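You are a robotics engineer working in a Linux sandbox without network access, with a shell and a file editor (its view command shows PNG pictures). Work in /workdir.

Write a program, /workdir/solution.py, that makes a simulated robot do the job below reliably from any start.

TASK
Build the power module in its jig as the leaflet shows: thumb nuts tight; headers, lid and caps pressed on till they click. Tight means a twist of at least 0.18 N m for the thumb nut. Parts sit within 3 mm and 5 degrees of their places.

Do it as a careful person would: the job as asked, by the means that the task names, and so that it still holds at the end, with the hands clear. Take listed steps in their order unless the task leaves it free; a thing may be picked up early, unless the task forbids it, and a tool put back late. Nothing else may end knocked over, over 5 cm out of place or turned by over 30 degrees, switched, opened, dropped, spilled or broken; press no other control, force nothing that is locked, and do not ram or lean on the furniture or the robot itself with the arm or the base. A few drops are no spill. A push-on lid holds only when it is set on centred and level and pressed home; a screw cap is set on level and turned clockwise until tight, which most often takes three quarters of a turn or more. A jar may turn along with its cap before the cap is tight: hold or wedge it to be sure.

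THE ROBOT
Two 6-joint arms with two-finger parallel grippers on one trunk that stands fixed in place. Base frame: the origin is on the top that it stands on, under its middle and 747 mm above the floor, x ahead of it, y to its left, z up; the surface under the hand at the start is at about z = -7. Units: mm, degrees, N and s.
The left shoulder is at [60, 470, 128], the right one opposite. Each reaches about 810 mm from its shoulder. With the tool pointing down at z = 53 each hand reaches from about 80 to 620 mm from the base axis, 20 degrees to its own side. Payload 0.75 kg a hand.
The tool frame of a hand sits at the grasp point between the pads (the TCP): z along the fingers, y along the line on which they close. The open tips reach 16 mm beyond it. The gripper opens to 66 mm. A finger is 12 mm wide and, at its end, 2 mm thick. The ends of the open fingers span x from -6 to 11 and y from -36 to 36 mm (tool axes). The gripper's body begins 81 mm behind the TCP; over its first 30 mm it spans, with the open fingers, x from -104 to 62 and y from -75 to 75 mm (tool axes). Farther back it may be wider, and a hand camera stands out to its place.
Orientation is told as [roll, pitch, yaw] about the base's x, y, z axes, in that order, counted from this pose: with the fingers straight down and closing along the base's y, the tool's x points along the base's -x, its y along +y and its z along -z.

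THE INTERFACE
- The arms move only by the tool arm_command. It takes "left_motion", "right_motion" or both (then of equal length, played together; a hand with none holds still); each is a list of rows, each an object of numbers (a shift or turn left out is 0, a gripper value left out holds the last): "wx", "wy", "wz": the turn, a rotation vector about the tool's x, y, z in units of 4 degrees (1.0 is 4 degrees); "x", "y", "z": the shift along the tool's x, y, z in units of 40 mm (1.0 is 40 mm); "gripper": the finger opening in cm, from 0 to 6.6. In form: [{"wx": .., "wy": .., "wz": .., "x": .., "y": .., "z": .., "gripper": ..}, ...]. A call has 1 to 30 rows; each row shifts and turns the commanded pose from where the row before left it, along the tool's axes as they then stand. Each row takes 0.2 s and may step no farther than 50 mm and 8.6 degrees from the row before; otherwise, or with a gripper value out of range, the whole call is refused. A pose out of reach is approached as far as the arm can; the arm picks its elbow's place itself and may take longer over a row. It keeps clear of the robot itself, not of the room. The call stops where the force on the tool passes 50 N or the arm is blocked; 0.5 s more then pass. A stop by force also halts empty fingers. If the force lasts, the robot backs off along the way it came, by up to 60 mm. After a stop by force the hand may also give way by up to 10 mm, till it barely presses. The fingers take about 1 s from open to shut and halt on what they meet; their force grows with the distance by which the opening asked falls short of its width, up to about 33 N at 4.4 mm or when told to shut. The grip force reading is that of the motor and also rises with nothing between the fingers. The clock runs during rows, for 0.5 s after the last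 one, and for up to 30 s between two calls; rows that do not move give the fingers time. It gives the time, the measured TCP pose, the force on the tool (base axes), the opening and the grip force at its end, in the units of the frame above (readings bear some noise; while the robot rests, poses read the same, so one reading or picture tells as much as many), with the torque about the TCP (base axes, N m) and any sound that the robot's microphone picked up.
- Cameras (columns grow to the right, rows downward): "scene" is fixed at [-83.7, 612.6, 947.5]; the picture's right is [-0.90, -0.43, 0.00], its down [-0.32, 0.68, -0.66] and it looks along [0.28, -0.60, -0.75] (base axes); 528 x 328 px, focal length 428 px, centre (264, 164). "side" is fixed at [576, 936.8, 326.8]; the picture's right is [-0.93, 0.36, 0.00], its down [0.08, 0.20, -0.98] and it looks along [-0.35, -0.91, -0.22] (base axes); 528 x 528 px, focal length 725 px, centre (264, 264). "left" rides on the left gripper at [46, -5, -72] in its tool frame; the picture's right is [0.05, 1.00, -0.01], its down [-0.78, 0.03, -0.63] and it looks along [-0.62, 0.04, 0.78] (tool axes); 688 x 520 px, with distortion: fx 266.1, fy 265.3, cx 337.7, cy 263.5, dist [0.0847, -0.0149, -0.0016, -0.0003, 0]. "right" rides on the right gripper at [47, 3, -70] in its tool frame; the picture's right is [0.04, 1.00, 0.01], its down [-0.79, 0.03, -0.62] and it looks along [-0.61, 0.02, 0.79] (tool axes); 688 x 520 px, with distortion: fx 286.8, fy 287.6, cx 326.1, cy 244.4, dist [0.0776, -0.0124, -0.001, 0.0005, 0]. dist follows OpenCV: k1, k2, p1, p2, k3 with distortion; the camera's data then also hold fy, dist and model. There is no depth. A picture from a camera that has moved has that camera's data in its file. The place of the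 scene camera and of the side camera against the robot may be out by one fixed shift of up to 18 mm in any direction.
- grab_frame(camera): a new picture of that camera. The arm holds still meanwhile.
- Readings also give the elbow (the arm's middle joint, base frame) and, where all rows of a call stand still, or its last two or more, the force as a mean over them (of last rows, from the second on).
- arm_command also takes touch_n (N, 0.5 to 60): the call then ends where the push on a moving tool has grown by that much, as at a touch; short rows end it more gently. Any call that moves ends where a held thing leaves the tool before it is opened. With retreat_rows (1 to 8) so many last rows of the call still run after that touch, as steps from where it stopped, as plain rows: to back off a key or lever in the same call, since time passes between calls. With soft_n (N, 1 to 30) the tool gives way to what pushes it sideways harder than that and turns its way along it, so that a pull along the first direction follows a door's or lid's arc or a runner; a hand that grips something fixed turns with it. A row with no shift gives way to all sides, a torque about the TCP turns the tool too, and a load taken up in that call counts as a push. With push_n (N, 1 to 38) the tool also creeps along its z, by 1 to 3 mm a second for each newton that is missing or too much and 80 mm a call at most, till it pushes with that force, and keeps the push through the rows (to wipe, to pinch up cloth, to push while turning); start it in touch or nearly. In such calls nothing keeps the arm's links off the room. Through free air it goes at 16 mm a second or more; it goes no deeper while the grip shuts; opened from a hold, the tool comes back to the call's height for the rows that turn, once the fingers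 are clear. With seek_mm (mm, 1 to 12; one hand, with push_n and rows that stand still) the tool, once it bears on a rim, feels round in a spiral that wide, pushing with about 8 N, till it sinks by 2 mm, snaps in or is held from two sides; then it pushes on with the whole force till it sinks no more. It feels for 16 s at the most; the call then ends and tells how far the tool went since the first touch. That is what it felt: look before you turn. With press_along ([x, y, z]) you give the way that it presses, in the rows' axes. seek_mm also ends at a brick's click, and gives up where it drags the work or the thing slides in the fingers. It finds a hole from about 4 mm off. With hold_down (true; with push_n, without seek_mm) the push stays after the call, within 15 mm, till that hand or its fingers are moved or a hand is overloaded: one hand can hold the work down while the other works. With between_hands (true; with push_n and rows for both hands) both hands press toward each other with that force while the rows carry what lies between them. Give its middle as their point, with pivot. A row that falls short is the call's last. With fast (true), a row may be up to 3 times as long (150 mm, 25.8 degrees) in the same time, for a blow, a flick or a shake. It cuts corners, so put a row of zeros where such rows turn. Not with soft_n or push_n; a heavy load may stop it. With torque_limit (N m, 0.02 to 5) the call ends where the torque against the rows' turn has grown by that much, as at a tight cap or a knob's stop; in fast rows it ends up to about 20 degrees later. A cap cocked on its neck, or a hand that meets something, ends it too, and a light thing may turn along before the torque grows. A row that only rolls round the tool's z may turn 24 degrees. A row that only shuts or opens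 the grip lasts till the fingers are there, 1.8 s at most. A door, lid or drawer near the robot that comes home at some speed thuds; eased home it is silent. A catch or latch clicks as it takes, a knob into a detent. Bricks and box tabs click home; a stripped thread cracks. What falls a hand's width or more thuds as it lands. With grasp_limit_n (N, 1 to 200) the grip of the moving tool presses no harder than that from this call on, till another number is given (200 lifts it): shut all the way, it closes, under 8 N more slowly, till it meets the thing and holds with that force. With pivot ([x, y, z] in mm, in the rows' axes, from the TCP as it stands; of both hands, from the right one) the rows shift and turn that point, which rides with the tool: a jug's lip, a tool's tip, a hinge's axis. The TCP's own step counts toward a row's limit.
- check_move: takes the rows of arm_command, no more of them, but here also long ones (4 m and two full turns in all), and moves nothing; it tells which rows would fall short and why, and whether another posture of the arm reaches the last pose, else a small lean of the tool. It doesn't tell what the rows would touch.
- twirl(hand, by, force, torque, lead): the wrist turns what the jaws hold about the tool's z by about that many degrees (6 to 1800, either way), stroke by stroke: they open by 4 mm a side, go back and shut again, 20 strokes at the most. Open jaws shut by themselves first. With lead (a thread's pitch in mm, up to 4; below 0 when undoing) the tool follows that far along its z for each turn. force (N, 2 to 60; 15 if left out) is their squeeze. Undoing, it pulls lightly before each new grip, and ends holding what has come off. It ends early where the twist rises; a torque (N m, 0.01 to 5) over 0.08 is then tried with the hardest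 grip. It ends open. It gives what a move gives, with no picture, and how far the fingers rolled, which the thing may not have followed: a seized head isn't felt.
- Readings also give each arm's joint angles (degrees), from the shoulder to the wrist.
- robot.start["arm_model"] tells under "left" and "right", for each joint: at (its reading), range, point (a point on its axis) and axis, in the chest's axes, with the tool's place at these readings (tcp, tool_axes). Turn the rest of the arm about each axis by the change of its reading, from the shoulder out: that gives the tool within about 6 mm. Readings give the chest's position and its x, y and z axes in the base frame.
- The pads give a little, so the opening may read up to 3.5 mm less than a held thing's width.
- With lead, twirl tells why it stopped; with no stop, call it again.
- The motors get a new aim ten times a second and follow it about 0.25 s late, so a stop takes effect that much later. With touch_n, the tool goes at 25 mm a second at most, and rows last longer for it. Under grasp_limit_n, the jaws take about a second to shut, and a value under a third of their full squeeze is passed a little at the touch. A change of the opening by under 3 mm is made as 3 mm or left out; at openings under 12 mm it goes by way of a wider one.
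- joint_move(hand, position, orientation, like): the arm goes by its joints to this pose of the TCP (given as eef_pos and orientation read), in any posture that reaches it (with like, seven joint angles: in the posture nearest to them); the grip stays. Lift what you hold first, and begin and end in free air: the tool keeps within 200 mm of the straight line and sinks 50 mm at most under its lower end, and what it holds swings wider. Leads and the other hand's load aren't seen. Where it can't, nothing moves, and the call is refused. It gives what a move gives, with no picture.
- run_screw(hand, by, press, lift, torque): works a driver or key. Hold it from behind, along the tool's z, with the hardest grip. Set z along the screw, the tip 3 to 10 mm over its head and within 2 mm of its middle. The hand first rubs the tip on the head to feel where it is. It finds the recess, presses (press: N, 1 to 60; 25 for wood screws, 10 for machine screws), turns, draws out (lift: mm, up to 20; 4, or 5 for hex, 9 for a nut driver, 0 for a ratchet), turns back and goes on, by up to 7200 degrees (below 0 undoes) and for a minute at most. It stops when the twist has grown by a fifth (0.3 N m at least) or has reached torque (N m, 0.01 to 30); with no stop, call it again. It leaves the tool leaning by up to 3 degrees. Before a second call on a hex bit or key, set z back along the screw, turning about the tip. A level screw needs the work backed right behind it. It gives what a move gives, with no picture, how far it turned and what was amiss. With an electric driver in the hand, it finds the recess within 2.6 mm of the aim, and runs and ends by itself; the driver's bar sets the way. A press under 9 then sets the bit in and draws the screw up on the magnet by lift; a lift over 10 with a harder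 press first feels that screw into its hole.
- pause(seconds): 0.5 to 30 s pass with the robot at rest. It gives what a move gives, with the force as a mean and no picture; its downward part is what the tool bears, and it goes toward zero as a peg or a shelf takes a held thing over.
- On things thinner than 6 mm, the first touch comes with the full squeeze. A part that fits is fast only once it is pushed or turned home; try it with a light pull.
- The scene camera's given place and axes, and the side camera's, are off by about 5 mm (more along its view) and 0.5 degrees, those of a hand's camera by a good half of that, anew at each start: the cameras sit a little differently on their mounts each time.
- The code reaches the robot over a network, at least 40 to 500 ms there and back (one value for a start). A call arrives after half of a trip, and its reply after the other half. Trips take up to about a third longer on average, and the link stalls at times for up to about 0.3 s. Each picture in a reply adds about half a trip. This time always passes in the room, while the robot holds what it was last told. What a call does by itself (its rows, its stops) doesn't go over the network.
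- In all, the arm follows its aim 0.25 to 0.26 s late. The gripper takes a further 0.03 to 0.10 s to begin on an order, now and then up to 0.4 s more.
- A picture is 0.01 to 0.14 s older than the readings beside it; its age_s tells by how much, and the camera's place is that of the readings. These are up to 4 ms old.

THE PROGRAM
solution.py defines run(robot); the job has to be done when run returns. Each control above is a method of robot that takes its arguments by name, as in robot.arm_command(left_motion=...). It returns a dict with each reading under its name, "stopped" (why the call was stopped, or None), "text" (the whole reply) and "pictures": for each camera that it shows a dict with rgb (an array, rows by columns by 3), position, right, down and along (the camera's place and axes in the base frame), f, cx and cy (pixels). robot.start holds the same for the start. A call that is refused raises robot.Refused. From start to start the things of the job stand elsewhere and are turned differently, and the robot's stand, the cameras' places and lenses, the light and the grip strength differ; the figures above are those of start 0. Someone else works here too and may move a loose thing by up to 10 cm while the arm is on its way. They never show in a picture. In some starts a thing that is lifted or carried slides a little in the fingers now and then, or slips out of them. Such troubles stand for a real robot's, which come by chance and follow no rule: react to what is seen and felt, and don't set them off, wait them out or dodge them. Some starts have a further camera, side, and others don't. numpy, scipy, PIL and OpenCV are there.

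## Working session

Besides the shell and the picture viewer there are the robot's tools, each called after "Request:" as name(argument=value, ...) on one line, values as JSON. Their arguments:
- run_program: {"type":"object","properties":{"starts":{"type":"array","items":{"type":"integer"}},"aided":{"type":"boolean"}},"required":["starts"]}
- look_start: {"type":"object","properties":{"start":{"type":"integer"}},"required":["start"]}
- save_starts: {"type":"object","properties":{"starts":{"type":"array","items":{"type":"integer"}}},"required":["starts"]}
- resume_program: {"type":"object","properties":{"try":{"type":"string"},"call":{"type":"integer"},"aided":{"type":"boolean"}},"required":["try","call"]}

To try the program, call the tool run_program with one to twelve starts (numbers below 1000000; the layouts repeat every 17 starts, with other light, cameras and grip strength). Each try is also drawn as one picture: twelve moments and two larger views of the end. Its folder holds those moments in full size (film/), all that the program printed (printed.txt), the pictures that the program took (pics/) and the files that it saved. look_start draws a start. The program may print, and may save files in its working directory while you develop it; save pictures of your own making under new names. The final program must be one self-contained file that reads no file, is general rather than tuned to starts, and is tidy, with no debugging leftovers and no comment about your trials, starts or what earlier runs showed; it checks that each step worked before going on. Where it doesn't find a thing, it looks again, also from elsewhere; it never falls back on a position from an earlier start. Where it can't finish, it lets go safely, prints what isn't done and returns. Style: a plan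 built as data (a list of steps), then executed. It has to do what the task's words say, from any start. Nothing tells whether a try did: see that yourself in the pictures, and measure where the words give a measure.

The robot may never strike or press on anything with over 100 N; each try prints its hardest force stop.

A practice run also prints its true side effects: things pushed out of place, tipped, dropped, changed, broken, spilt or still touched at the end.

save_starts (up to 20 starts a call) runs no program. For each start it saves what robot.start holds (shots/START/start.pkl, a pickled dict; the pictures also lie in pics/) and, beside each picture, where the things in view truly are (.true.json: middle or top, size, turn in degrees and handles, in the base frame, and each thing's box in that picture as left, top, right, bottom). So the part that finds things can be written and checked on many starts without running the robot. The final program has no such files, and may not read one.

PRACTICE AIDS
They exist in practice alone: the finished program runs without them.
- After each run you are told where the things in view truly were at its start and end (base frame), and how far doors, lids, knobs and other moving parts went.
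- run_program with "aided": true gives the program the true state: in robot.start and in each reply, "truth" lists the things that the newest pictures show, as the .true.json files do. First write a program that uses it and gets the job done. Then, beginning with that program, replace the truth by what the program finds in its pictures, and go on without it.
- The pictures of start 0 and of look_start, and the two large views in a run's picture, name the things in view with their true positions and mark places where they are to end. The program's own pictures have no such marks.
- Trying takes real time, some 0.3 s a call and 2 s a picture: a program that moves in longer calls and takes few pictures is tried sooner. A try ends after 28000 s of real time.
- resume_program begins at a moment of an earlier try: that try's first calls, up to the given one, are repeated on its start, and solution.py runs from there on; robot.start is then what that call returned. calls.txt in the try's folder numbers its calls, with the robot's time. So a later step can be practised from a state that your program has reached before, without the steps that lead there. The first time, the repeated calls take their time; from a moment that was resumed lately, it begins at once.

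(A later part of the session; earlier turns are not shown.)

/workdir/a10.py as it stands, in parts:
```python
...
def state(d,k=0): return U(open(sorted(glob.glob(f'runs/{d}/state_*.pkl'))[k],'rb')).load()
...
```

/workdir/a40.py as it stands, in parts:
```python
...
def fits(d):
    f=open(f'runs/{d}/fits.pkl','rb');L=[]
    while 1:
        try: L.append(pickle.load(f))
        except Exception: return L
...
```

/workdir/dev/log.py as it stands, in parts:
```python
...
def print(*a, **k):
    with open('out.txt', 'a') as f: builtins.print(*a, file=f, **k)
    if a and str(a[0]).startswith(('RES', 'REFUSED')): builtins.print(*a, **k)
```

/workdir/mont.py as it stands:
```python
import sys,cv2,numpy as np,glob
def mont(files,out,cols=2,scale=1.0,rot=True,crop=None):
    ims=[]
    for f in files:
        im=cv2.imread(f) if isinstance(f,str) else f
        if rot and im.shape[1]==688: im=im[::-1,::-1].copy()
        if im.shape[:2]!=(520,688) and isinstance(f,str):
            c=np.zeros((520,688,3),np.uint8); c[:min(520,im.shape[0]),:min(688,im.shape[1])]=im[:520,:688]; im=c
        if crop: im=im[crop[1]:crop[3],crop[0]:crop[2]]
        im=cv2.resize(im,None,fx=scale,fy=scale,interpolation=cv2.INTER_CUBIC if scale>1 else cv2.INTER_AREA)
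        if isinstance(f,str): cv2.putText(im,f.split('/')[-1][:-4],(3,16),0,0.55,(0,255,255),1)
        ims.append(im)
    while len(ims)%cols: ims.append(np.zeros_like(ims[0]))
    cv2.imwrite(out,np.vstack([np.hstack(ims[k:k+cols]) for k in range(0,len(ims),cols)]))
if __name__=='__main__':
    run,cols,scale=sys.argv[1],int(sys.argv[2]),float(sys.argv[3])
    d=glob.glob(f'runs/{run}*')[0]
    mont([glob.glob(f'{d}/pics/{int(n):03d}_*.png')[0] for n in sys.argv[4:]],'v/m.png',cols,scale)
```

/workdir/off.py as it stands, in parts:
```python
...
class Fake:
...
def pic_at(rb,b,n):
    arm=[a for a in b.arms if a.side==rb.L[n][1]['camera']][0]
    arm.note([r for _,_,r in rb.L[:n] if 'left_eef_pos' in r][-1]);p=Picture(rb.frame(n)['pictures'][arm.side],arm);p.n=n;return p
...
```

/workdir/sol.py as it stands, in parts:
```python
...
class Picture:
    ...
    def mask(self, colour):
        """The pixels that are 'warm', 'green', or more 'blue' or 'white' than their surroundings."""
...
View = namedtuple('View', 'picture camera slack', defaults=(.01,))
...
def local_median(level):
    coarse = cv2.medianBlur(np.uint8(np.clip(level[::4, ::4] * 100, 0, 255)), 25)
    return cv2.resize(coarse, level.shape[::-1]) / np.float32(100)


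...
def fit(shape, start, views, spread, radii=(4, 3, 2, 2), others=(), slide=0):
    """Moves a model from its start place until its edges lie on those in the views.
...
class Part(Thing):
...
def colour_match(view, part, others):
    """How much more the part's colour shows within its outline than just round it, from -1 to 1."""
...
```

View /workdir/v/m.png

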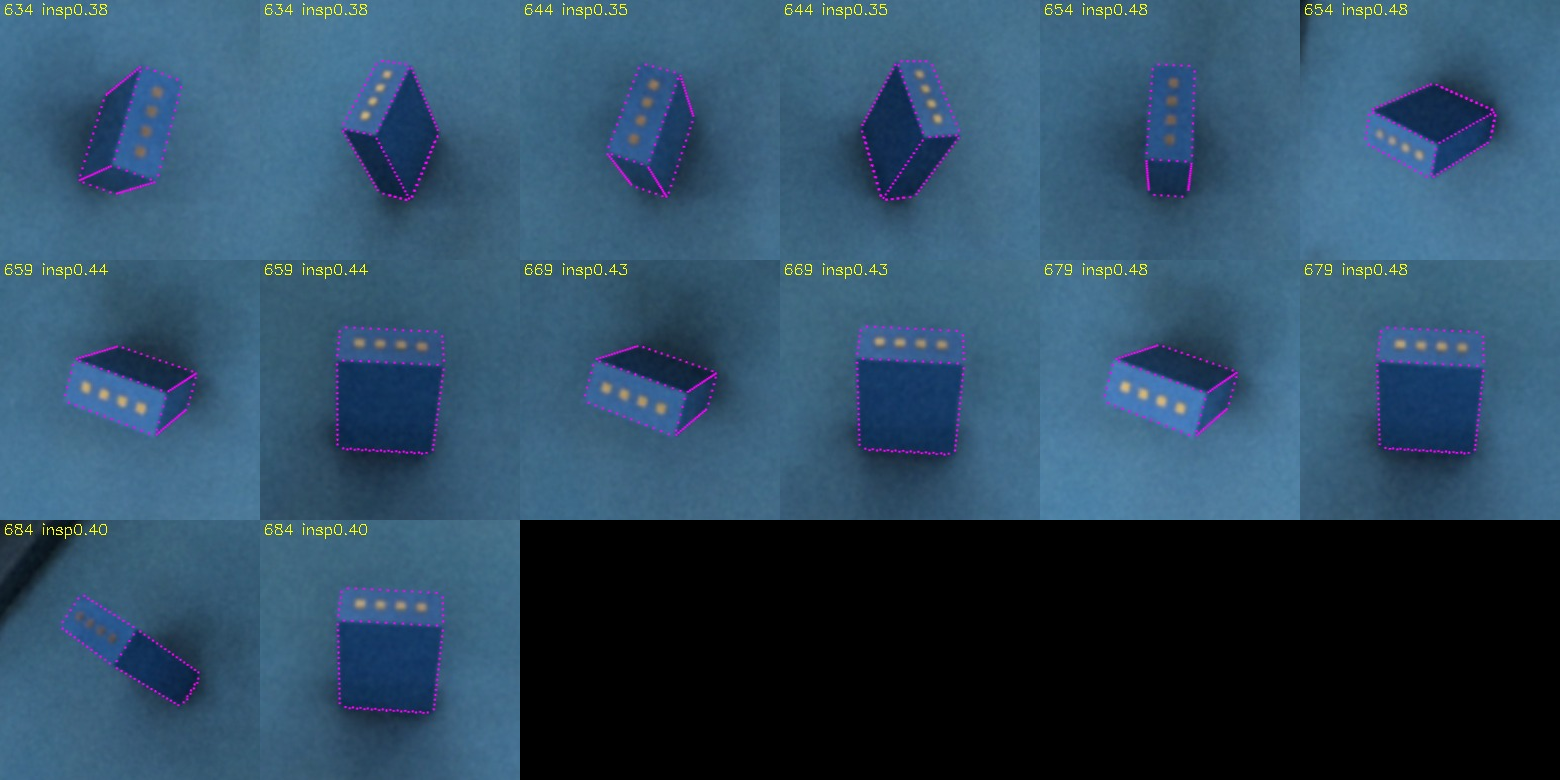

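```bash
cd /workdir && cat a10.py a28.py a40.py | head -150; cat src/50_models.py src/60_world.py
```

```text
from off import *
import off
class U(pickle.Unpickler):
    def persistent_load(s,k): return None if k=='ROBOT' else getattr(sol,k)
Arm.tried=[]
def state(d,k=0): return U(open(sorted(glob.glob(f'runs/{d}/state_*.pkl'))[k],'rb')).load()
def pics(d,b,lo=0,hi=9999):
    rb=Fake('runs/'+d);return [pic_at(rb,b,n) for n in rb.png if lo<=n<=hi]
if __name__=='__main__':
  ims=[]
  for d in ('010_start1','010_start5','010_start0'):
    b=state(d)[0];J=b.fixtures['jig'].place;s=b.scale;C=[]
    for p in pics(d,b,5,150):
        for k in BOTH:
            x=apply(J,np.array([k*72,0,BED+12])*s);e=p.camera[:3,3]-x;q=apply(inv(p.camera),x)
            if q[2]>10 and not p.is_blind(p.project(q)) and p.opening>60: C.append((np.linalg.norm(e)/np.sin(angle_between(e,Z))/p.lens[0,0],p,x,e))
    for _,p,x,e in sorted(C,key=lambda c:c[0])[:6]:
        im=np.nan_to_num(p.colours_at(sheet(shift(x)@spin('z',np.arctan2(e[1],e[0])+90*DEG)@spin('x',90*DEG),24*s,34*s,.1*s)))[:340,:240,::-1].astype(np.uint8).copy()
        for h in range(0,30,5): cv2.line(im,(0,290-10*h),(15,290-10*h),(0,255,255));cv2.putText(im,str(h),(18,294-10*h),0,.4,(0,255,255))
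        for w in (-3,-2,2,3): cv2.line(im,(120+10*w,0),(120+10*w,40),(0,255,255))
        ims.append(im)
  mont(ims,'v/m.png',6,1,False)
from a10 import *
def at(d,n):
    fs=sorted(glob.glob(f'runs/{d}/state_*.pkl'));k=max(i for i,f in enumerate(fs) if int(f[-8:-4])<=n)
    b,h,k=state(d,k);L=calls('runs/'+d)
    for a in b.arms: a.note([r for _,_,r in L[:n+1] if 'left_eef_pos' in r][-1])
    return b,make_plan(h)[k]
if __name__=='__main__':
  for d,n in (('019_start10',595),('019_start13',619)):
    b,step=at(d,n);arm=b.arms[1];part=b.loose(step.name)[0];part.place=seat_of(b,step)
    size=np.linalg.norm(part.shape.high - part.shape.low)
    postures = b.viewpoints(arm, part.middle, 110 + size * np.array([.5, 1.2, 1.2]) + [0, 0, 70], (0, 20, 40), around(8))
    sides = (arm.tool_at(postures) @ arm.eye)[:, :3, 3] - part.middle
    o=np.argsort(abs(postures - arm.joints).max(1) + np.linalg.norm(sides, axis=1) / 50)
    print(d,arm.joints/DEG,b.clearance(arm,arm.joints[None]),len(o),arm.tool[:3,2:].T)
    for k in o[:6]:
        try: b.route(arm,postures[k]);r='ok'
        except Trouble as e: r=e
        print(postures[k]/DEG,r,b.clearance(arm,np.linspace(arm.joints,postures[k],8)))
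    fr=arm.frames_at(arm.joints);balls=hand_balls(66)
    for t in [*b.fixtures.values(),*b.parts]:
        g=min((t.shape.distance(apply(inv(t.place)@fr[6],balls[:,:3]))-balls[:,3]).min(),t.shape.distance(apply(inv(t.place)@fr[2],np.outer([120,180,240],Z))).min()-36)
        if g<25: print(t.name,round(g,1))
"""redo weak in-hand fits"""
from a10 import *
def fits(d):
    f=open(f'runs/{d}/fits.pkl','rb');L=[]
    while 1:
        try: L.append(pickle.load(f))
        except Exception: return L
ims=[];sol.robot_n=lambda:''
def snap(tag,p,shape,place,camera=None,**k): ims.append(crop(p,[(shape,place)],220,camera,text=f'{d[9:]} {p.n} {tag}',pad=.8))
sol.snap=snap
if __name__=='__main__':
  for d in [d[5:] for a in sys.argv[1:] for d in sorted(glob.glob(f'runs/{a}'))]:
    if not glob.glob(f'runs/{d}/state_*'): continue
    b=state(d)[0];rb=Fake('runs/'+d)
    for tag,n,side,place,cam,name in fits(d):
        if tag.startswith('hand') and float(tag[4:])<.66 and name=='substrate':
            p=pic_at(rb,b,n);b.held=Grasp(Part(name,b.shapes[name],np.eye(4)),p.arm,place,0,0,0,1,0);print(d,n,tag,end='')
            try: measure_in_hand(b,p)
            except Trouble: pass
  mont(ims[:28],'v/m.png',7,1,False)
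# ---------------------------------------------------------------- models, at nominal size

BOTH, THREE = (-1, 1), (-1, 0, 1)
BED = 24.5          # height of the jig's block over the bench
TRUNK_FRONT = 27
STUD_X, PITCH = 72, 34.5
LID_LABEL = (0, -11, 15.4)
TOP_VIEW = (100, 45, 2.5)   # where the leaflet shows the module from above


def corner_screws(diameter, x, y, z):
    return [Solid(Disc(diameter, a * x, b * y), 0, z, 'top') for a in BOTH for b in BOTH]


def stud_holes(z):
    return [Mark(Disc(7.15, k * STUD_X), z) for k in BOTH]


# name: solids, flat marks, spacing of the edge points
MODELS = {
    'jig': ([Solid(box(219, 98), 0, 10, ''), Solid(box(166.4, 34.3), 10, BED, 'top')]
            + [Solid(Disc(6, k * STUD_X), BED, BED + 18.5, 'side') for k in BOTH] + corner_screws(8.5, 100, 40, 11.35),
            [Mark(box(70.2, 13.2, 0, -40), 10.1), Mark(np.array([[-75.3, -33.8], [-65, -47.2], [-54.7, -33.8]]), 10.1)], 3),
    'left tray': ([Solid(box(208, 267.8), 0, 5.3, 'top')]
                  + [Solid(box(7, 241, k * 36, 4.4), 5.3, 12.8, 'top foot') for k in BOTH]
                  + corner_screws(5.3, 98.2, 128.3, 7.1), [], 6),
    'right tray': ([Solid(box(208, 247.4), 0, 5.6, 'top')]
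                   + [Solid(box(27.9, 17.9, k * 60.1, 29.9), 5.6, 11.5, 'top') for k in THREE]
                   + [Solid(Disc(5, k * 35, 90), 5.6, 13.6, '') for k in BOTH] + corner_screws(5.6, 98.2, 118.05, 7.5),
                   [Mark(box(59.8, 10.5, 0, -117.8), 5.6)], 4),
    'leaflet': ([Solid(box(420, 297, 0, 148.5), -200, 0, 'top')], [], 6),
    'room for the leaflet': ([Solid(box(560, 315, 0, 150), -200, 0)], [], 30),
    'wall': ([Solid(box(1800, 100, 0, 460), 0, 900)], [], 100),
    'trunk': ([Solid(Disc(112), -20, 45), Solid(box(80, 80), 45, 105), Solid(box(150, 64, TRUNK_FRONT - 75), 105, 700)], [], 30),
    'arm base': ([Solid(box(260, 210, -28), -150, -104), Solid(Disc(140), -104, 35)], [], 30),
    'plate': ([Solid(box(164, 53.8), 0, 4, 'top side')], stud_holes(4), 4),
    'housing': ([Solid(box(106, 54), 0, 16, 'top side'), Solid(box(164, 40), 0, 6, 'top side')],
                stud_holes(6) + [Mark(box(32.2, 36.2, k * PITCH, 6.5), 16) for k in THREE]
                + [Mark(box(19, 9, k * PITCH, -20.4), 16) for k in THREE], 4),
    'nut': ([Solid(Disc(14.9), 0, 22.5, 'side foot'), Solid(Disc(26.9), 23.3, 34), Solid(Disc(24), 22.5, 35.1, 'top foot')],
            [Mark(Disc(6.3), 0, -1), Mark(Disc(6.3), 35.1)], 2),
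    'substrate': ([Solid(box(30.9, 34.9), 0, 2.2, 'outline'), Solid(Disc(11.8, 0, 8), 2, 34, 'side foot'),
                   Solid(Disc(9, 0, 8), 34, 36.7, 'top')], [Mark(box(9, 9, k * 7, -6), 2.4) for k in BOTH], 2),
    'header': ([Solid(box(18.1, 7.9), 1.6, 26.1), Solid(box(16.6, 6), 0, 1.6, 'foot')], [], 1.5),
    'lid': ([Solid(box(111.8, 41.3), 8, 15, 'top side'), Solid(box(100, 33), 0, 8, '')],
            [Mark(Disc(14.8, k * PITCH, 8.2), 15) for k in THREE] + [Mark(box(70.1, 13.1, 0, -11), 15.4)], 3),
    'cap': ([Solid(Disc(18.9), 0, 12.9), Solid(Disc(16.1), 12.9, 14.5, 'top')], [Mark(Disc(12.5), 0, -1)], 2),
}


def model(name, scale=1.):
    return Shape(*MODELS[name], scale)


# A kind of part: its model, its colour and range of hues, how many there are, how often it matches
# itself in a turn about its upright, and the ways in which it can rest on the bench.
Kind = namedtuple('Kind', 'model colour hues count symmetry rests')
UPRIGHT, LYING, ON_EDGE, ON_HEAD = np.eye(4), spin('x', 90 * DEG), spin('y', -90 * DEG), spin('x', np.pi)
TIPPED = [spin('x', 120 * DEG), spin('x', -97 * DEG), spin('y', 107 * DEG), spin('y', -107 * DEG)]
ANY_HUE = (-60, 300)
KINDS = {
    'plate': Kind('plate', 'warm', (0, 50), 1, 2, [UPRIGHT]),
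    'housing': Kind('housing', 'white', ANY_HUE, 1, 1, [UPRIGHT]),
    'nut': Kind('nut', 'warm', (24, 64), 2, 12, [ON_EDGE, UPRIGHT, ON_HEAD]),
    'substrate': Kind('substrate', 'warm', (-10, 52), 3, 1, [UPRIGHT] + TIPPED),
    'blue header': Kind('header', 'blue', ANY_HUE, 1, 2, [LYING, UPRIGHT, ON_EDGE]),
    'green header': Kind('header', 'green', ANY_HUE, 1, 2, [LYING, UPRIGHT, ON_EDGE]),
    'yellow header': Kind('header', 'warm', (32, 75), 1, 2, [LYING, UPRIGHT, ON_EDGE]),
    'lid': Kind('lid', 'white', ANY_HUE, 1, 1, [UPRIGHT]),
    'cap': Kind('cap', 'warm', (-40, 26), 3, 12, [UPRIGHT, ON_EDGE, ON_HEAD]),
}


@dataclass(eq=False)
class Part(Thing):
    score: float = 0.           # how well it fitted the pictures
    seated: bool = False
    ends_known: bool = False    # true once it is sure which end is its top

    @property
    def kind(self):
        return KINDS[self.name]

    @property
    def flip(self):
        """The move, in its own axes, that changes its ends."""
        return shift(self.shape.high * Z) @ ON_HEAD
# ---------------------------------------------------------------- the bench, and moving about on it

class Bench:
    """What is known of the things on the bench, and both arms' ways between them."""

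    PARKED = np.array([0, -14, 100, 0, 90, 0]) * DEG

    def __init__(self, robot):
        self.arms = [Arm(robot, side) for side in ('left', 'right')]
        self.top, self.scale = -5., .96
        self.fixtures = {arm.side + ' arm': Thing('arm base', model('arm base'), arm.shoulder @ spin('z', -arm.sign * 90 * DEG))
                         for arm in self.arms}
        self.fixtures['trunk'] = Thing('trunk', model('trunk'), np.eye(4))
        self.shapes, self.parts, self.lost = {}, [], []
        self.busy = self.arms[0]    # the arm that has worked last; the other one is parked
        self.held = None            # the grasp, while a hand holds a part
        self.unknown_height = 55.   # how high things may stand that haven't been seen yet

    def missing(self, score=0.):
        """The kinds of which not every part is known with at least this score."""
        return [name for name, kind in KINDS.items()
                if sum(part.name == name and part.score >= score for part in self.parts) < kind.count]

    def add(self, part):
        """Takes in a part that was found; of two in one place, or one too many, the worst fit goes."""
        self.parts.append(part)
        for rivals, room in ((lambda other: np.linalg.norm(other.middle - part.middle) < 10, 1),
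                             (lambda other: other.name == part.name, part.kind.count)):
            for other in sorted(filter(rivals, self.parts), key=lambda other: -other.score - other.seated)[room:]:
                self.parts.remove(other)

    def lose(self, part):
        """Forgets a part that isn't where it was thought to be."""
        self.parts.remove(part)
        self.lost.append(part)

    def loose(self, name):
        return [part for part in self.parts if part.name == name and not part.seated]

    def neighbours(self, part, reach=90):
        return [other for other in self.parts
                if other is not part and other.shape.distance(apply(inv(other.place), part.middle[None]))[0] < reach]

    def distance(self, points, ignore=()):
        """How far each point is from the nearest thing, up to 60 mm."""
        flat = points.reshape(-1, 3)
        nearest = np.minimum(flat[:, 2] - self.top - self.unknown_height, 80)
        for thing in [*self.fixtures.values(), *self.parts]:
            if thing not in ignore and not (self.held and thing is self.held.part):
                skin = apply(thing.place, thing.shape.skin)
                near = np.flatnonzero(flat[:, 2] < skin[:, 2].max() + 60)
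                near = near[((flat[near] > skin.min(0) - 70) & (flat[near] < skin.max(0) + 70)).all(1)]
                nearest[near] = np.minimum(nearest[near], thing.shape.distance(apply(inv(thing.place), flat[near])))
        return nearest.reshape(points.shape[:-1])

    def floor(self, point, reach):
        """The height of what is fixed in place under a point, or within reach of it."""
        x, y, z = grid(np.linspace(-reach, reach, 11), np.linspace(-reach, reach, 3), np.arange(1, 60))
        column = np.c_[x + point[0], y + point[1], z + self.top]
        firm = [self.fixtures[name] for name in LANDMARKS] + [part for part in self.parts if part.seated]
        inside = np.any([thing.shape.distance(apply(inv(thing.place), column)) < 0 for thing in firm], 0)
        return column[inside, 2].max(initial=self.top)

    def clearance(self, arm, joints):
        """For each of a stack of postures, the least gap that the arm and its load leave to anything."""
        balls = coarse_hand_balls(arm.opening)
        if self.held:
            skin = apply(self.held.hold, self.held.part.shape.skin)
            balls = np.vstack([balls, at_height(skin[::1 + len(skin) // 60], 0)])
        frames = arm.frames_at(np.nan_to_num(joints))
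        forearm = apply(frames[2], np.outer([120, 180, 240], Z))
        return np.min([(self.distance(apply(frames[6], balls[:, :3])) - balls[:, 3]).min(-1),
                       self.distance(forearm).min(-1) - 36, own_gap(joints, arm.opening)], 0)

    def route(self, arm, start, goal):
        """Joint angles along a way to the goal that bends upward and inward round what is in between."""
        if spare_travel(goal) < -5:
            raise Trouble(f'a pose is out of the {arm.side} arm\'s reach')
        count = int((abs(goal - start) / DEG / [4, 4, 5, 12, 10, 15]).max()) + 2
        direct = np.linspace(start, goal, count)
        rise, pull = grid([0, -50, -25, 12, 25, 45, 70, 100, 140, 190], [0, 35, 80, 140])
        wrists = links(direct)[4][:, None, :3, 3]
        wrists = wrists + rise[:, None] * Z - pull[:, None] * unit(wrists * [1, 1, 0])
        options = np.repeat(direct[:, None], len(rise), 1)
        options[..., :3] = joints_for(shift(wrists + HAND * Z))[..., :3]
        gaps = self.clearance(arm, options)
        gaps[spare_travel(options) < min(0, spare_travel(direct).min()) - .1] = -99
        from_start, to_goal = np.arange(count), np.arange(count)[::-1]
        wanted = np.minimum(28, np.minimum(gaps[0, 0] + 14 * from_start, gaps[-1, 0] + 14 * to_goal))
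        wanted = np.maximum(wanted, 16 if count > 2 else 0)
        cost = 30 * np.maximum(wanted[:, None] - gaps, 0) ** 2 + (12 if self.held else 2) * rise + pull
        jump = (rise[:, None] - rise) ** 2 + (pull[:, None] - pull) ** 2
        total, came_from = jump[0] + cost[0], []
        for row in cost[1:]:
            came_from.append((total[:, None] + jump).argmin(0))
            total = (total[:, None] + jump).min(0) + row
        chosen = [(total + jump[0]).argmin()]
        for earlier in came_from[::-1]:
            chosen.insert(0, earlier[chosen[0]])
        if (gaps[range(count), chosen] < np.minimum(np.minimum(wanted - 12, 6), gaps[0, 0] - 1 + 5 * from_start)).any():
            raise Trouble(f'the {arm.side} arm has no free way')
        return np.vstack([start, options[range(count), chosen], goal])

    def travel(self, arm, goal):
        """Takes the arm to these joint angles; the other arm first makes room."""
        if goal is not self.PARKED:
            self.park(*[other for other in self.arms if other is not arm])
            self.busy = arm
        try:
            knots = self.route(arm, arm.joints, goal)
        except Trouble:
            knots = np.vstack([self.route(arm, arm.joints, self.PARKED), self.route(arm, self.PARKED, goal)])
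        tools = arm.tool_at(knots)
        steps = np.array([untwist(step) for step in inv(tools[:-1]) @ tools[1:]])
        rows = np.maximum(np.linalg.norm(steps[:, :3], axis=1) / (32 if self.held else 40),
                          np.linalg.norm(steps[:, 3:], axis=1) / (7.6 * DEG))
        along = np.r_[0, np.cumsum(rows + 1e-6)]
        ease = min(.4, along[-1] / 2)
        times = np.r_[np.linspace(ease, along[-1] - ease, int(np.ceil(along[-1] - 2 * ease)) + 1), along[-1]]
        arm.follow(np.array([np.interp(times, along, joint) for joint in knots.T]).T)

    def park(self, *arms):
        for arm in arms:
            if abs(arm.joints - self.PARKED).max() > 5 * DEG:
                self.travel(arm, self.PARKED)

    def viewpoints(self, arm, target, distances, slants, bearings, gap=18):
        """Postures from which the hand camera has the target in the free part of its picture."""
        distance, slant, bearing, roll = grid(distances, slants, bearings, around(12))
        gaze = (shift(target) @ spin('z', bearing) @ spin('y', slant * DEG) @ shift(np.outer(distance, Z))
                @ DOWN @ spin('z', roll))
        joints = arm.solve(gaze @ spin('y', 20 * DEG) @ shift(-arm.eye[:3, 3]))
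        joints = joints[spare_travel(joints) > 2]
        return joints[self.clearance(arm, joints) > gap] if len(joints) else joints
```

```bash
cd /workdir && cat off.py; cat > a44.py <<'E'
"""blue header: edge score, colour match, and masks"""
from a40 import *
import itertools as it
rows=[]
for d in [d[5:] for a in sys.argv[1:] for d in sorted(glob.glob(f'runs/{a}'))]:
    if not glob.glob(f'runs/{d}/state_*'): continue
    b=state(d)[0];rb=Fake('runs/'+d);ns=sorted(rb.png)
    F=[f for f in fits(d) if f[0].startswith('insp') and 'header' in str(f[5])]
    for f in F:
        tag,n,side,place,cam,name=f
        print(d,tag,n,name,place[:3,3].round())
E
python3 a44.py 024_start42 024_start36; cat dev/log.py
```

```text
"""offline helpers: replay of logged runs"""
import os
os.environ["OMP_NUM_THREADS"]=os.environ["OPENBLAS_NUM_THREADS"]="1"
from sol import *
import sol,pickle,glob,time,sys
from mont import mont
np.set_printoptions(precision=2,suppress=True,linewidth=220)
U6=np.array([1,1,1,DEG,DEG,DEG])
def calls(d):
    f=open(d+'/calls.pkl','rb');L=[]
    while 1:
        try: L.append(pickle.load(f))
        except Exception: return L
class Fake:
    class Refused(Exception): pass
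    def __init__(s,d): s.d=d;s.L=calls(d);s.start=s.L[0][2];s.n=0;s.png=dict(zip([n for n,c in enumerate(s.L) if c[0]=='grab_frame'],sorted([f for f in glob.glob(d+'/pics/*.png') if '/000_' not in f],key=lambda f:int(f.split('/')[-1].split('_')[0]))))
    def frame(s,n):
        r=s.L[n][2];c=s.L[n][1]['camera'];return {**r,'pictures':{c:{**r['pictures'][c],'rgb':cv2.imread(s.png[n])[...,::-1]}}}
    def grab_frame(s,camera): s.n+=1;return s.frame(s.n)
def pic_at(rb,b,n):
    arm=[a for a in b.arms if a.side==rb.L[n][1]['camera']][0]
    arm.note([r for _,_,r in rb.L[:n] if 'left_eef_pos' in r][-1]);p=Picture(rb.frame(n)['pictures'][arm.side],arm);p.n=n;return p
def survey_dir(i): return [d for d in sorted(glob.glob(f'runs/0[01]?_start{i}')) if os.path.exists(d+'/cal.pkl')][-1]
def load(i,cal='cal2.pkl'):
    d=survey_dir(i);rb=Fake(d);b=Bench(rb);c=Calibration(b,np.eye(4));v,m=pickle.load(open(f'{d}/{cal}','rb'))
    for k,a in enumerate(b.arms): a.mount=m[k];a.errors=v[18*k:][:18];a.calibrated=True
    c.values=v[:len(c.values)].copy();c.publish()
    return b,c,[pic_at(rb,b,n) for n,(name,kw,r) in enumerate(rb.L) if name=='grab_frame']
def sheet2(T,x0,x1,y0,y1,step):
    x,y=np.meshgrid(np.arange(x0,x1,step),np.arange(y1,y0,-step));return apply(T,np.dstack([x,y,0*x]))
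def draw(p,items,k=2,camera=None,others=()):
    im=cv2.resize(p.rgb[...,::-1],None,fx=k,fy=k,interpolation=cv2.INTER_CUBIC);allp=[]
    for sh,T in items:
        for u in visible_edges(View(p,p.camera if camera is None else camera),sh,T,others)[1]:
            allp.append(u*k);cv2.circle(im,tuple(np.rint(((u+.5)*k-.5)*16).astype(int)),14,(255,0,255),-1,cv2.LINE_AA,4)
    return im,np.array(allp)
def crop(p,items,size=260,camera=None,others=(),text='',pad=.62):
    u=draw(p,items,1,camera,others)[1]
    if not len(u): return np.zeros((size,size,3),np.uint8)
    c=(u.min(0)+u.max(0))/2;r=np.ptp(u,axis=0).max()*pad+3;k=int(np.ceil(size/2/r))
    im=cv2.resize(cv2.getRectSubPix(draw(p,items,k,camera,others)[0],(int(2*r*k),)*2,tuple(c*k)),(size,size),interpolation=cv2.INTER_AREA)[::-1,::-1].copy()
    cv2.putText(im,text,(3,14),0,.45,(0,255,255));return im

def load2(i):
    from tr import truth
    b,c,P=load(i)
    for a in b.arms:
        a.grey=np.nanmedian(np.vstack([p.colours_at(sheet(b.fixtures[n].place@shift([0,0,5.5]),180,220,12)).reshape(-1,3) for n in ('left tray','right tray') for p in P if p.arm is a]),0)
    b.shapes={n:model(k.model,b.scale) for n,k in KINDS.items()}
    return b,c,P
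024_start42 insp0.70 605 blue header [ 215. -404.    4.]
024_start42 insp0.70 607 blue header [ 215. -404.    4.]
024_start42 insp0.38 632 blue header [402. 100.  -2.]
024_start42 insp0.38 634 blue header [402. 100.  -2.]
024_start42 insp0.35 642 blue header [402. 100.  -1.]
024_start42 insp0.35 644 blue header [402. 100.  -1.]
024_start42 insp0.48 652 blue header [402. 100.  -1.]
024_start42 insp0.48 654 blue header [402. 100.  -1.]
024_start42 insp0.44 657 blue header [402. 100.  -2.]
024_start42 insp0.44 659 blue header [402. 100.  -2.]
024_start42 insp0.43 667 blue header [402. 100.  -1.]
024_start42 insp0.43 669 blue header [402. 100.  -1.]
024_start42 insp0.48 677 blue header [402. 100.  -2.]
024_start42 insp0.48 679 blue header [402. 100.  -2.]
024_start42 insp0.40 684 blue header [402. 100.  -1.]
024_start42 insp0.40 682 blue header [402. 100.  -1.]
024_start36 insp0.77 569 blue header [441. -76.   1.]
024_start36 insp0.77 571 blue header [441. -76.   1.]
024_start36 insp0.72 598 blue header [369. -39.   1.]
024_start36 insp0.72 600 blue header [369. -39.   1.]
024_start36 insp0.47 623 blue header [174. -99.  -3.]
024_start36 insp0.47 621 blue header [174. -99.  -3.]
024_start36 insp0.51 628 blue header [174. -99.  -3.]
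024_start36 insp0.51 626 blue header [174. -99.  -3.]
024_start36 insp0.50 631 blue header [174. -99.  -3.]
024_start36 insp0.50 633 blue header [174. -99.  -3.]
024_start36 insp0.52 638 blue header [174. -99.  -3.]
024_start36 insp0.52 636 blue header [174. -99.  -3.]
024_start36 insp0.50 641 blue header [175. -99.  -3.]
024_start36 insp0.50 643 blue header [175. -99.  -3.]
024_start36 insp0.51 648 blue header [174. -99.  -3.]
024_start36 insp0.51 646 blue header [174. -99.  -3.]
024_start36 insp0.52 651 blue header [175. -99.  -3.]
024_start36 insp0.52 653 blue header [175. -99.  -3.]
024_start36 insp0.54 660 blue header [175. -99.  -3.]
024_start36 insp0.54 658 blue header [175. -99.  -3.]
024_start36 insp0.86 702 green header [160.  40.   1.]
024_start36 insp0.86 704 green header [160.  40.   1.]
024_start36 insp0.79 726 green header [238. 225.   7.]
024_start36 insp0.79 728 green header [238. 225.   7.]
024_start36 insp0.69 778 yellow header [ 559. -244.    2.]
024_start36 insp0.69 776 yellow header [ 559. -244.    2.]
024_start36 insp0.88 803 yellow header [175. -99.  -3.]
024_start36 insp0.88 801 yellow header [175. -99.  -3.]
024_start36 insp0.88 806 yellow header [175. -99.  -3.]
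024_start36 insp0.88 808 yellow header [175. -99.  -3.]
import pickle, time, sys, traceback
np.set_printoptions(precision=2, suppress=True, linewidth=220)
cv2.setNumThreads(1)
class Logged:
    """Passes calls on to the robot and records them (pictures without pixels; the harness saves those)."""
    def __init__(self, robot):
        self.robot, self.start, self.Refused, self.n = robot, robot.start, robot.Refused, 0
        self.f = open('calls.pkl', 'wb'); self.dump('start', {}, robot.start); self.clock = 0
    def dump(self, name, kw, r):
        r = {**r, 'pictures': {c: {k: v for k, v in p.items() if k != 'rgb'} for c, p in r.get('pictures', {}).items()}}
        pickle.dump((name, kw, r), self.f); self.f.flush()
    def __getattr__(self, name):
        def call(**kw):
            self.n += 1
            try: r = getattr(self.robot, name)(**kw)
            except self.Refused as e:
                print('REFUSED', name, e); self.dump(name, kw, {'refused': str(e)}); raise
            self.dump(name, kw, r); self.clock = r.get('clock', self.clock)
            odd = [l for l in r.get('text', '').split('\n') if l and not l.startswith(('left_', 'right_', 'clock', 'chest', 'left joints', 'right joints'))]
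            if odd and name != 'grab_frame': print('   #%d %s:' % (self.n, name), ' | '.join(odd))
            return r
        return call
import builtins
def print(*a, **k):
    with open('out.txt', 'a') as f: builtins.print(*a, file=f, **k)
    if a and str(a[0]).startswith(('RES', 'REFUSED')): builtins.print(*a, **k)
```

```bash
cd /workdir && cat > a44.py <<'E'
"""blue header: edge score, colour match, and masks"""
from a40 import *
def newmask(p):
    red,green,blue=cv2.split(cv2.GaussianBlur(p.rgb,(0,0),.8)/np.float32(p.arm.grey))
    tint=(blue-green)/(blue+green+.1)*4
    return (tint>local_median(tint)+.22)&(blue>1.7*red+.03)
ims=[]
for d in [d[5:] for a in sys.argv[1:] for d in sorted(glob.glob(f'runs/{a}'))]:
    if not glob.glob(f'runs/{d}/state_*'): continue
    b=state(d)[0];rb=Fake('runs/'+d)
    F=[f for f in fits(d) if f[0].startswith('insp') and f[5]=='blue header']
    k=0
    for tag,n,side,place,cam,name in F:
        p=pic_at(rb,b,n);part=Part(name,b.shapes[name],place);v=View(p,p.camera,.4)
        e=fit(part.shape,place,[v],(1,1,1,1,1,1),(3,2,2)).score
        m0=p.mask('blue').copy();c0=colour_match(v,part,[])
        p.masks['blue']=np.packbits(newmask(p)&(p.blind==0),1);c1=colour_match(v,part,[]);m1=p.mask('blue')
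        print(d,n,tag,place[:3,3].round(),'edge %.2f colour %.2f new %.2f'%(e,c0,c1),m0.sum(),m1.sum())
        if c0<.5 and k<3 and e>.4:
            k+=1
            im=p.rgb[...,::-1].copy();im[...,2][m0>0]=255;im[...,1][m1>0]=255
            ims.append(cv2.resize(im,None,fx=.55,fy=.55))
mont(ims[:16],'v/m.png',4,1,False)
E
python3 a44.py '024_*' '022_*'
```

```text
024_start23 596 insp0.77 [ 437. -431.   -4.] edge 0.83 colour 0.88 new 0.99 3049 3869
024_start23 594 insp0.77 [ 437. -431.   -4.] edge 0.72 colour 0.98 new 0.99 2757 3105
024_start23 621 insp0.88 [ 300. -185.    2.] edge 0.93 colour 0.99 new 0.99 3005 4957
024_start23 623 insp0.88 [ 300. -185.    2.] edge 0.85 colour 0.97 new 0.98 2761 5543
024_start23 644 insp0.89 [ 300. -275.   -2.] edge 0.89 colour 0.89 new 0.90 1253 1486
024_start23 646 insp0.89 [ 300. -275.   -2.] edge 0.89 colour 0.95 new 0.95 1774 1831
024_start24 595 insp0.85 [196.  22.  -2.] edge 0.91 colour 0.96 new 0.99 2844 4333
024_start24 597 insp0.85 [196.  22.  -2.] edge 0.81 colour 0.77 new 0.99 1598 2409
024_start24 621 insp0.83 [ 311. -180.    4.] edge 0.89 colour 0.99 new 0.99 3035 5222
024_start24 623 insp0.83 [ 311. -180.    4.] edge 0.78 colour 0.99 new 0.99 2165 3657
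024_start24 626 insp0.80 [ 311. -180.    4.] edge 0.77 colour 0.97 new 0.97 4679 7485
024_start24 628 insp0.80 [ 311. -180.    4.] edge 0.83 colour 0.99 new 0.99 5162 10415
024_start28 621 insp0.86 [ 133. -255.   -1.] edge 0.96 colour 0.99 new 0.99 5214 5758
024_start28 623 insp0.86 [ 133. -255.   -1.] edge 0.79 colour 0.89 new 0.98 8958 8361
024_start28 646 insp0.88 [ 250. -275.    1.] edge 0.83 colour 0.92 new 0.93 7520 6460
024_start28 648 insp0.88 [ 250. -275.    1.] edge 0.91 colour 0.96 new 0.97 6104 5258
024_start29 550 insp0.62 [196. -61.  -3.] edge 0.59 colour 0.95 new 0.99 2558 10347
024_start29 552 insp0.62 [196. -61.  -3.] edge 0.66 colour 0.77 new 0.98 2091 5846
024_start31 570 insp0.80 [ 365. -112.    9.] edge 0.72 colour 0.99 new 0.99 7256 6964
024_start31 572 insp0.80 [ 365. -112.    9.] edge 0.88 colour 0.97 new 0.98 6159 9314
024_start31 579 insp0.69 [ 365. -112.   10.] edge 0.57 colour 0.99 new 0.99 4591 4209
024_start31 577 insp0.69 [ 365. -112.   10.] edge 0.84 colour 0.98 new 0.99 9440 7799
024_start36 569 insp0.77 [441. -76.   1.] edge 0.70 colour 0.97 new 0.99 2399 3331
024_start36 571 insp0.77 [441. -76.   1.] edge 0.83 colour 0.73 new 0.99 1507 6211
024_start36 598 insp0.72 [369. -39.   1.] edge 0.80 colour 0.72 new 0.99 1783 5220
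024_start36 600 insp0.72 [369. -39.   1.] edge 0.77 colour 0.78 new 0.99 1542 4555
024_start36 623 insp0.47 [174. -99.  -3.] edge 0.81 colour 0.14 new 0.96 353 4245
024_start36 621 insp0.47 [174. -99.  -3.] edge 0.85 colour 0.33 new 0.92 345 1077
024_start36 628 insp0.51 [174. -99.  -3.] edge 0.69 colour 0.57 new 0.90 647 1452
024_start36 626 insp0.51 [174. -99.  -3.] edge 0.84 colour 0.14 new 0.94 363 4111
024_start36 631 insp0.50 [174. -99.  -3.] edge 0.71 colour 0.58 new 0.91 616 1355
024_start36 633 insp0.50 [174. -99.  -3.] edge 0.79 colour 0.14 new 0.93 343 4749
024_start36 638 insp0.52 [174. -99.  -3.] edge 0.77 colour 0.58 new 0.90 652 1381
024_start36 636 insp0.52 [174. -99.  -3.] edge 0.79 colour 0.17 new 0.93 363 4445
024_start36 641 insp0.50 [175. -99.  -3.] edge 0.74 colour 0.57 new 0.90 642 1404
024_start36 643 insp0.50 [175. -99.  -3.] edge 0.79 colour 0.16 new 0.96 357 4117
024_start36 648 insp0.51 [174. -99.  -3.] edge 0.74 colour 0.60 new 0.91 651 1396
024_start36 646 insp0.51 [174. -99.  -3.] edge 0.80 colour 0.15 new 0.94 373 4531
024_start36 651 insp0.52 [175. -99.  -3.] edge 0.72 colour 0.60 new 0.90 625 1379
024_start36 653 insp0.52 [175. -99.  -3.] edge 0.83 colour 0.16 new 0.95 380 4145
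024_start36 660 insp0.54 [175. -99.  -3.] edge 0.85 colour 0.38 new 0.93 891 4643
024_start36 658 insp0.54 [175. -99.  -3.] edge 0.85 colour 0.29 new 0.94 672 2712
024_start37 554 insp0.81 [ 123. -243.   -1.] edge 0.81 colour 0.91 new 0.99 2501 4392
024_start37 552 insp0.81 [ 123. -243.   -1.] edge 0.82 colour 0.99 new 0.99 2847 3202
024_start37 563 insp0.00 [ 123. -242.   -1.] edge 0.00 colour 0.00 new 0.00 2387 4069
024_start37 565 insp0.00 [ 123. -242.   -1.] edge 0.00 colour 0.00 new 0.00 3876 3459
024_start37 570 insp0.82 [ 123. -180.   -1.] edge 0.81 colour 0.91 new 0.99 3011 4506
024_start37 568 insp0.82 [ 123. -180.   -1.] edge 0.83 colour 0.99 new 0.99 2722 3073
024_start37 593 insp0.81 [ 251. -149.   -5.] edge 0.89 colour 0.82 new 0.92 1084 1628
024_start37 595 insp0.81 [ 251. -149.   -5.] edge 0.77 colour 0.86 new 0.97 1865 4946
024_start38 545 insp0.77 [131. -64.   4.] edge 0.77 colour 0.98 new 0.99 5305 4981
024_start38 547 insp0.77 [131. -64.   4.] edge 0.78 colour 0.94 new 0.99 7323 7682
024_start38 569 insp0.71 [ 266. -168.    9.] edge 0.66 colour 0.98 new 0.98 9731 8399
024_start38 571 insp0.71 [ 266. -168.    9.] edge 0.77 colour 0.97 new 0.98 12582 10549
024_start38 592 insp0.83 [ 275. -250.    5.] edge 0.85 colour 0.96 new 0.97 12520 8464
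024_start38 590 insp0.83 [ 275. -250.    5.] edge 0.81 colour 0.93 new 0.93 8780 7646
024_start42 605 insp0.70 [ 215. -404.    4.] edge 0.74 colour 0.79 new 0.99 8030 6456
024_start42 607 insp0.70 [ 215. -404.    4.] edge 0.80 colour 0.66 new 0.98 9819 9178
024_start42 632 insp0.38 [402. 100.  -2.] edge 0.69 colour 0.39 new 0.90 6631 7748
024_start42 634 insp0.38 [402. 100.  -2.] edge 0.72 colour 0.01 new 0.88 5749 9546
024_start42 642 insp0.35 [402. 100.  -1.] edge 0.67 colour 0.25 new 0.88 6795 8097
024_start42 644 insp0.35 [402. 100.  -1.] edge 0.67 colour 0.07 new 0.90 5090 11247
024_start42 652 insp0.48 [402. 100.  -1.] edge 0.70 colour 0.49 new 0.90 6221 10506
024_start42 654 insp0.48 [402. 100.  -1.] edge 0.80 colour 0.16 new 0.88 16233 11866
024_start42 657 insp0.44 [402. 100.  -2.] edge 0.80 colour 0.43 new 0.85 7347 4235
024_start42 659 insp0.44 [402. 100.  -2.] edge 0.69 colour 0.09 new 0.92 18149 18415
024_start42 667 insp0.43 [402. 100.  -1.] edge 0.77 colour 0.44 new 0.85 7643 4530
024_start42 669 insp0.43 [402. 100.  -1.] edge 0.73 colour 0.06 new 0.92 18071 18593
024_start42 677 insp0.48 [402. 100.  -2.] edge 0.82 colour 0.43 new 0.83 7298 4146
024_start42 679 insp0.48 [402. 100.  -2.] edge 0.77 colour 0.17 new 0.91 18255 17231
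024_start42 684 insp0.40 [402. 100.  -1.] edge 0.69 colour 0.35 new 0.92 19564 11694
024_start42 682 insp0.40 [402. 100.  -1.] edge 0.74 colour 0.11 new 0.93 18389 17106
024_start43 581 insp0.87 [474. -98.  -5.] edge 0.88 colour 0.99 new 0.99 4407 8376
024_start43 583 insp0.87 [474. -98.  -5.] edge 0.87 colour 0.83 new 0.99 9942 10224
024_start43 606 insp0.87 [ 300. -175.   -3.] edge 0.82 colour 0.95 new 0.95 12542 9755
024_start43 604 insp0.87 [ 300. -175.   -3.] edge 0.94 colour 0.95 new 0.96 7185 4573
024_start49 562 insp0.81 [349.  17.   3.] edge 0.78 colour 0.99 new 0.99 2745 7670
024_start49 564 insp0.81 [349.  17.   3.] edge 0.83 colour 0.96 new 0.99 2465 6481
024_start49 571 insp0.75 [349.  17.   3.] edge 0.73 colour 0.94 new 0.99 3170 4021
024_start49 569 insp0.75 [349.  17.   3.] edge 0.76 colour 0.87 new 0.99 3281 5372
024_start49 590 insp0.78 [263. 150.   9.] edge 0.77 colour 0.99 new 0.99 3715 5112
024_start49 592 insp0.78 [263. 150.   9.] edge 0.80 colour 0.98 new 0.99 2336 2421
024_start49 614 insp0.81 [249. 223.   5.] edge 0.80 colour 0.94 new 0.94 2558 2628
024_start49 612 insp0.81 [249. 223.   5.] edge 0.85 colour 0.90 new 0.90 1319 1400
024_start51 651 insp0.81 [  36. -135.   -3.] edge 0.87 colour 0.97 new 0.99 3745 3554
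024_start51 653 insp0.81 [  36. -135.   -3.] edge 0.76 colour 0.84 new 0.98 6895 4666
024_start51 676 insp0.67 [ 325. -176.   -8.] edge 0.74 colour 0.87 new 0.93 9441 8398
024_start51 678 insp0.67 [ 325. -176.   -8.] edge 0.80 colour 0.47 new 0.93 6768 7515
022_start19 595 insp0.89 [441. -76.   1.] edge 0.81 colour 0.99 new 0.99 4737 7233
022_start19 597 insp0.89 [441. -76.   1.] edge 0.95 colour 0.96 new 0.98 4569 9986
022_start19 618 insp0.79 [370. -38.   1.] edge 0.79 colour 0.94 new 0.99 4480 9937
022_start19 620 insp0.79 [370. -38.   1.] edge 0.75 colour 0.95 new 0.99 4967 16486
022_start19 639 insp0.88 [ 175. -100.   -3.] edge 0.89 colour 0.95 new 0.95 1504 6782
022_start19 641 insp0.88 [ 175. -100.   -3.] edge 0.87 colour 0.96 new 0.96 2166 12758
022_start20 898 insp0.83 [ 123. -243.   -1.] edge 0.87 colour 0.97 new 0.99 3061 3361
022_start20 900 insp0.83 [ 123. -243.   -1.] edge 0.80 colour 0.81 new 0.99 3702 4810
022_start20 923 insp0.85 [ 251. -225.    1.] edge 0.95 colour 0.85 new 0.87 5047 4911
022_start20 925 insp0.85 [ 251. -225.    1.] edge 0.82 colour 0.96 new 0.96 4828 4628
022_start21 591 insp0.66 [107. -60.   3.] edge 0.72 colour 0.96 new 0.99 2848 7909
022_start21 593 insp0.66 [107. -60.   3.] edge 0.70 colour 0.92 new 0.99 2373 6199
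022_start21 619 insp0.83 [ 275. -163.    8.] edge 0.81 colour 0.99 new 0.99 2614 6170
022_start21 621 insp0.83 [ 275. -163.    8.] edge 0.85 colour 0.99 new 0.99 1730 3197
022_start21 640 insp0.85 [ 275. -250.    5.] edge 0.82 colour 0.93 new 0.93 1286 1646
022_start21 642 insp0.85 [ 275. -250.    5.] edge 0.88 colour 0.97 new 0.98 1368 1939
022_start22 722 insp0.84 [ 171. -413.    2.] edge 0.84 colour 0.86 new 0.99 2649 5185
022_start22 724 insp0.84 [ 171. -413.    2.] edge 0.85 colour 0.85 new 0.99 1974 3320
022_start22 751 insp0.87 [ 326. -200.    3.] edge 0.83 colour 0.95 new 0.96 1796 3180
022_start22 749 insp0.87 [ 326. -200.    3.] edge 0.92 colour 0.96 new 0.97 1878 5789
022_start26 680 insp0.74 [476. -98.  -6.] edge 0.79 colour 0.74 new 0.99 5076 5346
022_start26 682 insp0.74 [476. -98.  -6.] edge 0.79 colour 0.82 new 0.99 3869 5457
022_start26 705 insp0.77 [ 301. -176.   -4.] edge 0.86 colour 0.92 new 0.92 5354 3892
022_start26 707 insp0.77 [ 301. -176.   -4.] edge 0.72 colour 0.93 new 0.96 15558 9075
022_start27 563 insp0.77 [480. -80.  -0.] edge 0.76 colour 0.88 new 0.99 1988 2770
022_start27 565 insp0.77 [480. -80.  -0.] edge 0.79 colour 0.86 new 0.99 1647 2639
022_start27 570 insp0.81 [479. -80.  -1.] edge 0.79 colour 0.81 new 0.99 1850 7909
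022_start27 572 insp0.81 [479. -80.  -1.] edge 0.86 colour 0.85 new 0.98 1951 8000
022_start30 590 insp0.86 [ 381. -276.    5.] edge 0.85 colour 0.99 new 0.99 2751 3014
022_start30 592 insp0.86 [ 381. -276.    5.] edge 0.88 colour 0.95 new 0.99 2404 2767
022_start30 615 insp0.69 [ 259. -185.    4.] edge 0.68 colour 1.00 new 1.00 2826 3791
022_start30 617 insp0.69 [ 259. -185.    4.] edge 0.71 colour 0.99 new 0.99 1934 3996
022_start30 620 insp0.75 [ 259. -185.    5.] edge 0.72 colour 0.97 new 0.99 2567 2685
022_start30 622 insp0.75 [ 259. -185.    5.] edge 0.77 colour 0.99 new 0.99 2001 3311
022_start33 566 insp0.81 [373. -79.  -0.] edge 0.85 colour 0.99 new 0.99 3060 5123
022_start33 564 insp0.81 [373. -79.  -0.] edge 0.78 colour 0.95 new 0.99 2665 8481
022_start33 571 insp0.71 [374. -79.  -0.] edge 0.74 colour 0.94 new 0.99 2322 7715
022_start33 573 insp0.71 [374. -79.  -0.] edge 0.66 colour 0.97 new 0.99 2102 3363
022_start34 776 insp0.79 [  35. -136.   -3.] edge 0.74 colour 0.99 new 0.99 3211 6750
022_start34 778 insp0.79 [  35. -136.   -3.] edge 0.86 colour 0.98 new 0.99 2023 2958
022_start34 805 insp0.86 [ 326. -177.   -8.] edge 0.86 colour 0.91 new 0.95 1414 8457
022_start34 803 insp0.86 [ 326. -177.   -8.] edge 0.86 colour 0.90 new 0.97 2767 9071
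022_start35 580 insp0.66 [418. -38.  -4.] edge 0.74 colour 0.99 new 0.99 5784 8225
022_start35 582 insp0.66 [418. -38.  -4.] edge 0.62 colour 0.85 new 0.98 6752 11006
022_start35 603 insp0.67 [ 344. -113.   -4.] edge 0.64 colour 0.96 new 0.99 8400 7526
022_start35 605 insp0.67 [ 344. -113.   -4.] edge 0.70 colour 0.78 new 0.99 5441 4176
022_start35 626 insp0.83 [ 250. -325.   -2.] edge 0.87 colour 0.86 new 0.86 5597 6100
022_start35 628 insp0.83 [ 250. -325.   -2.] edge 0.79 colour 0.92 new 0.96 9197 8542
```

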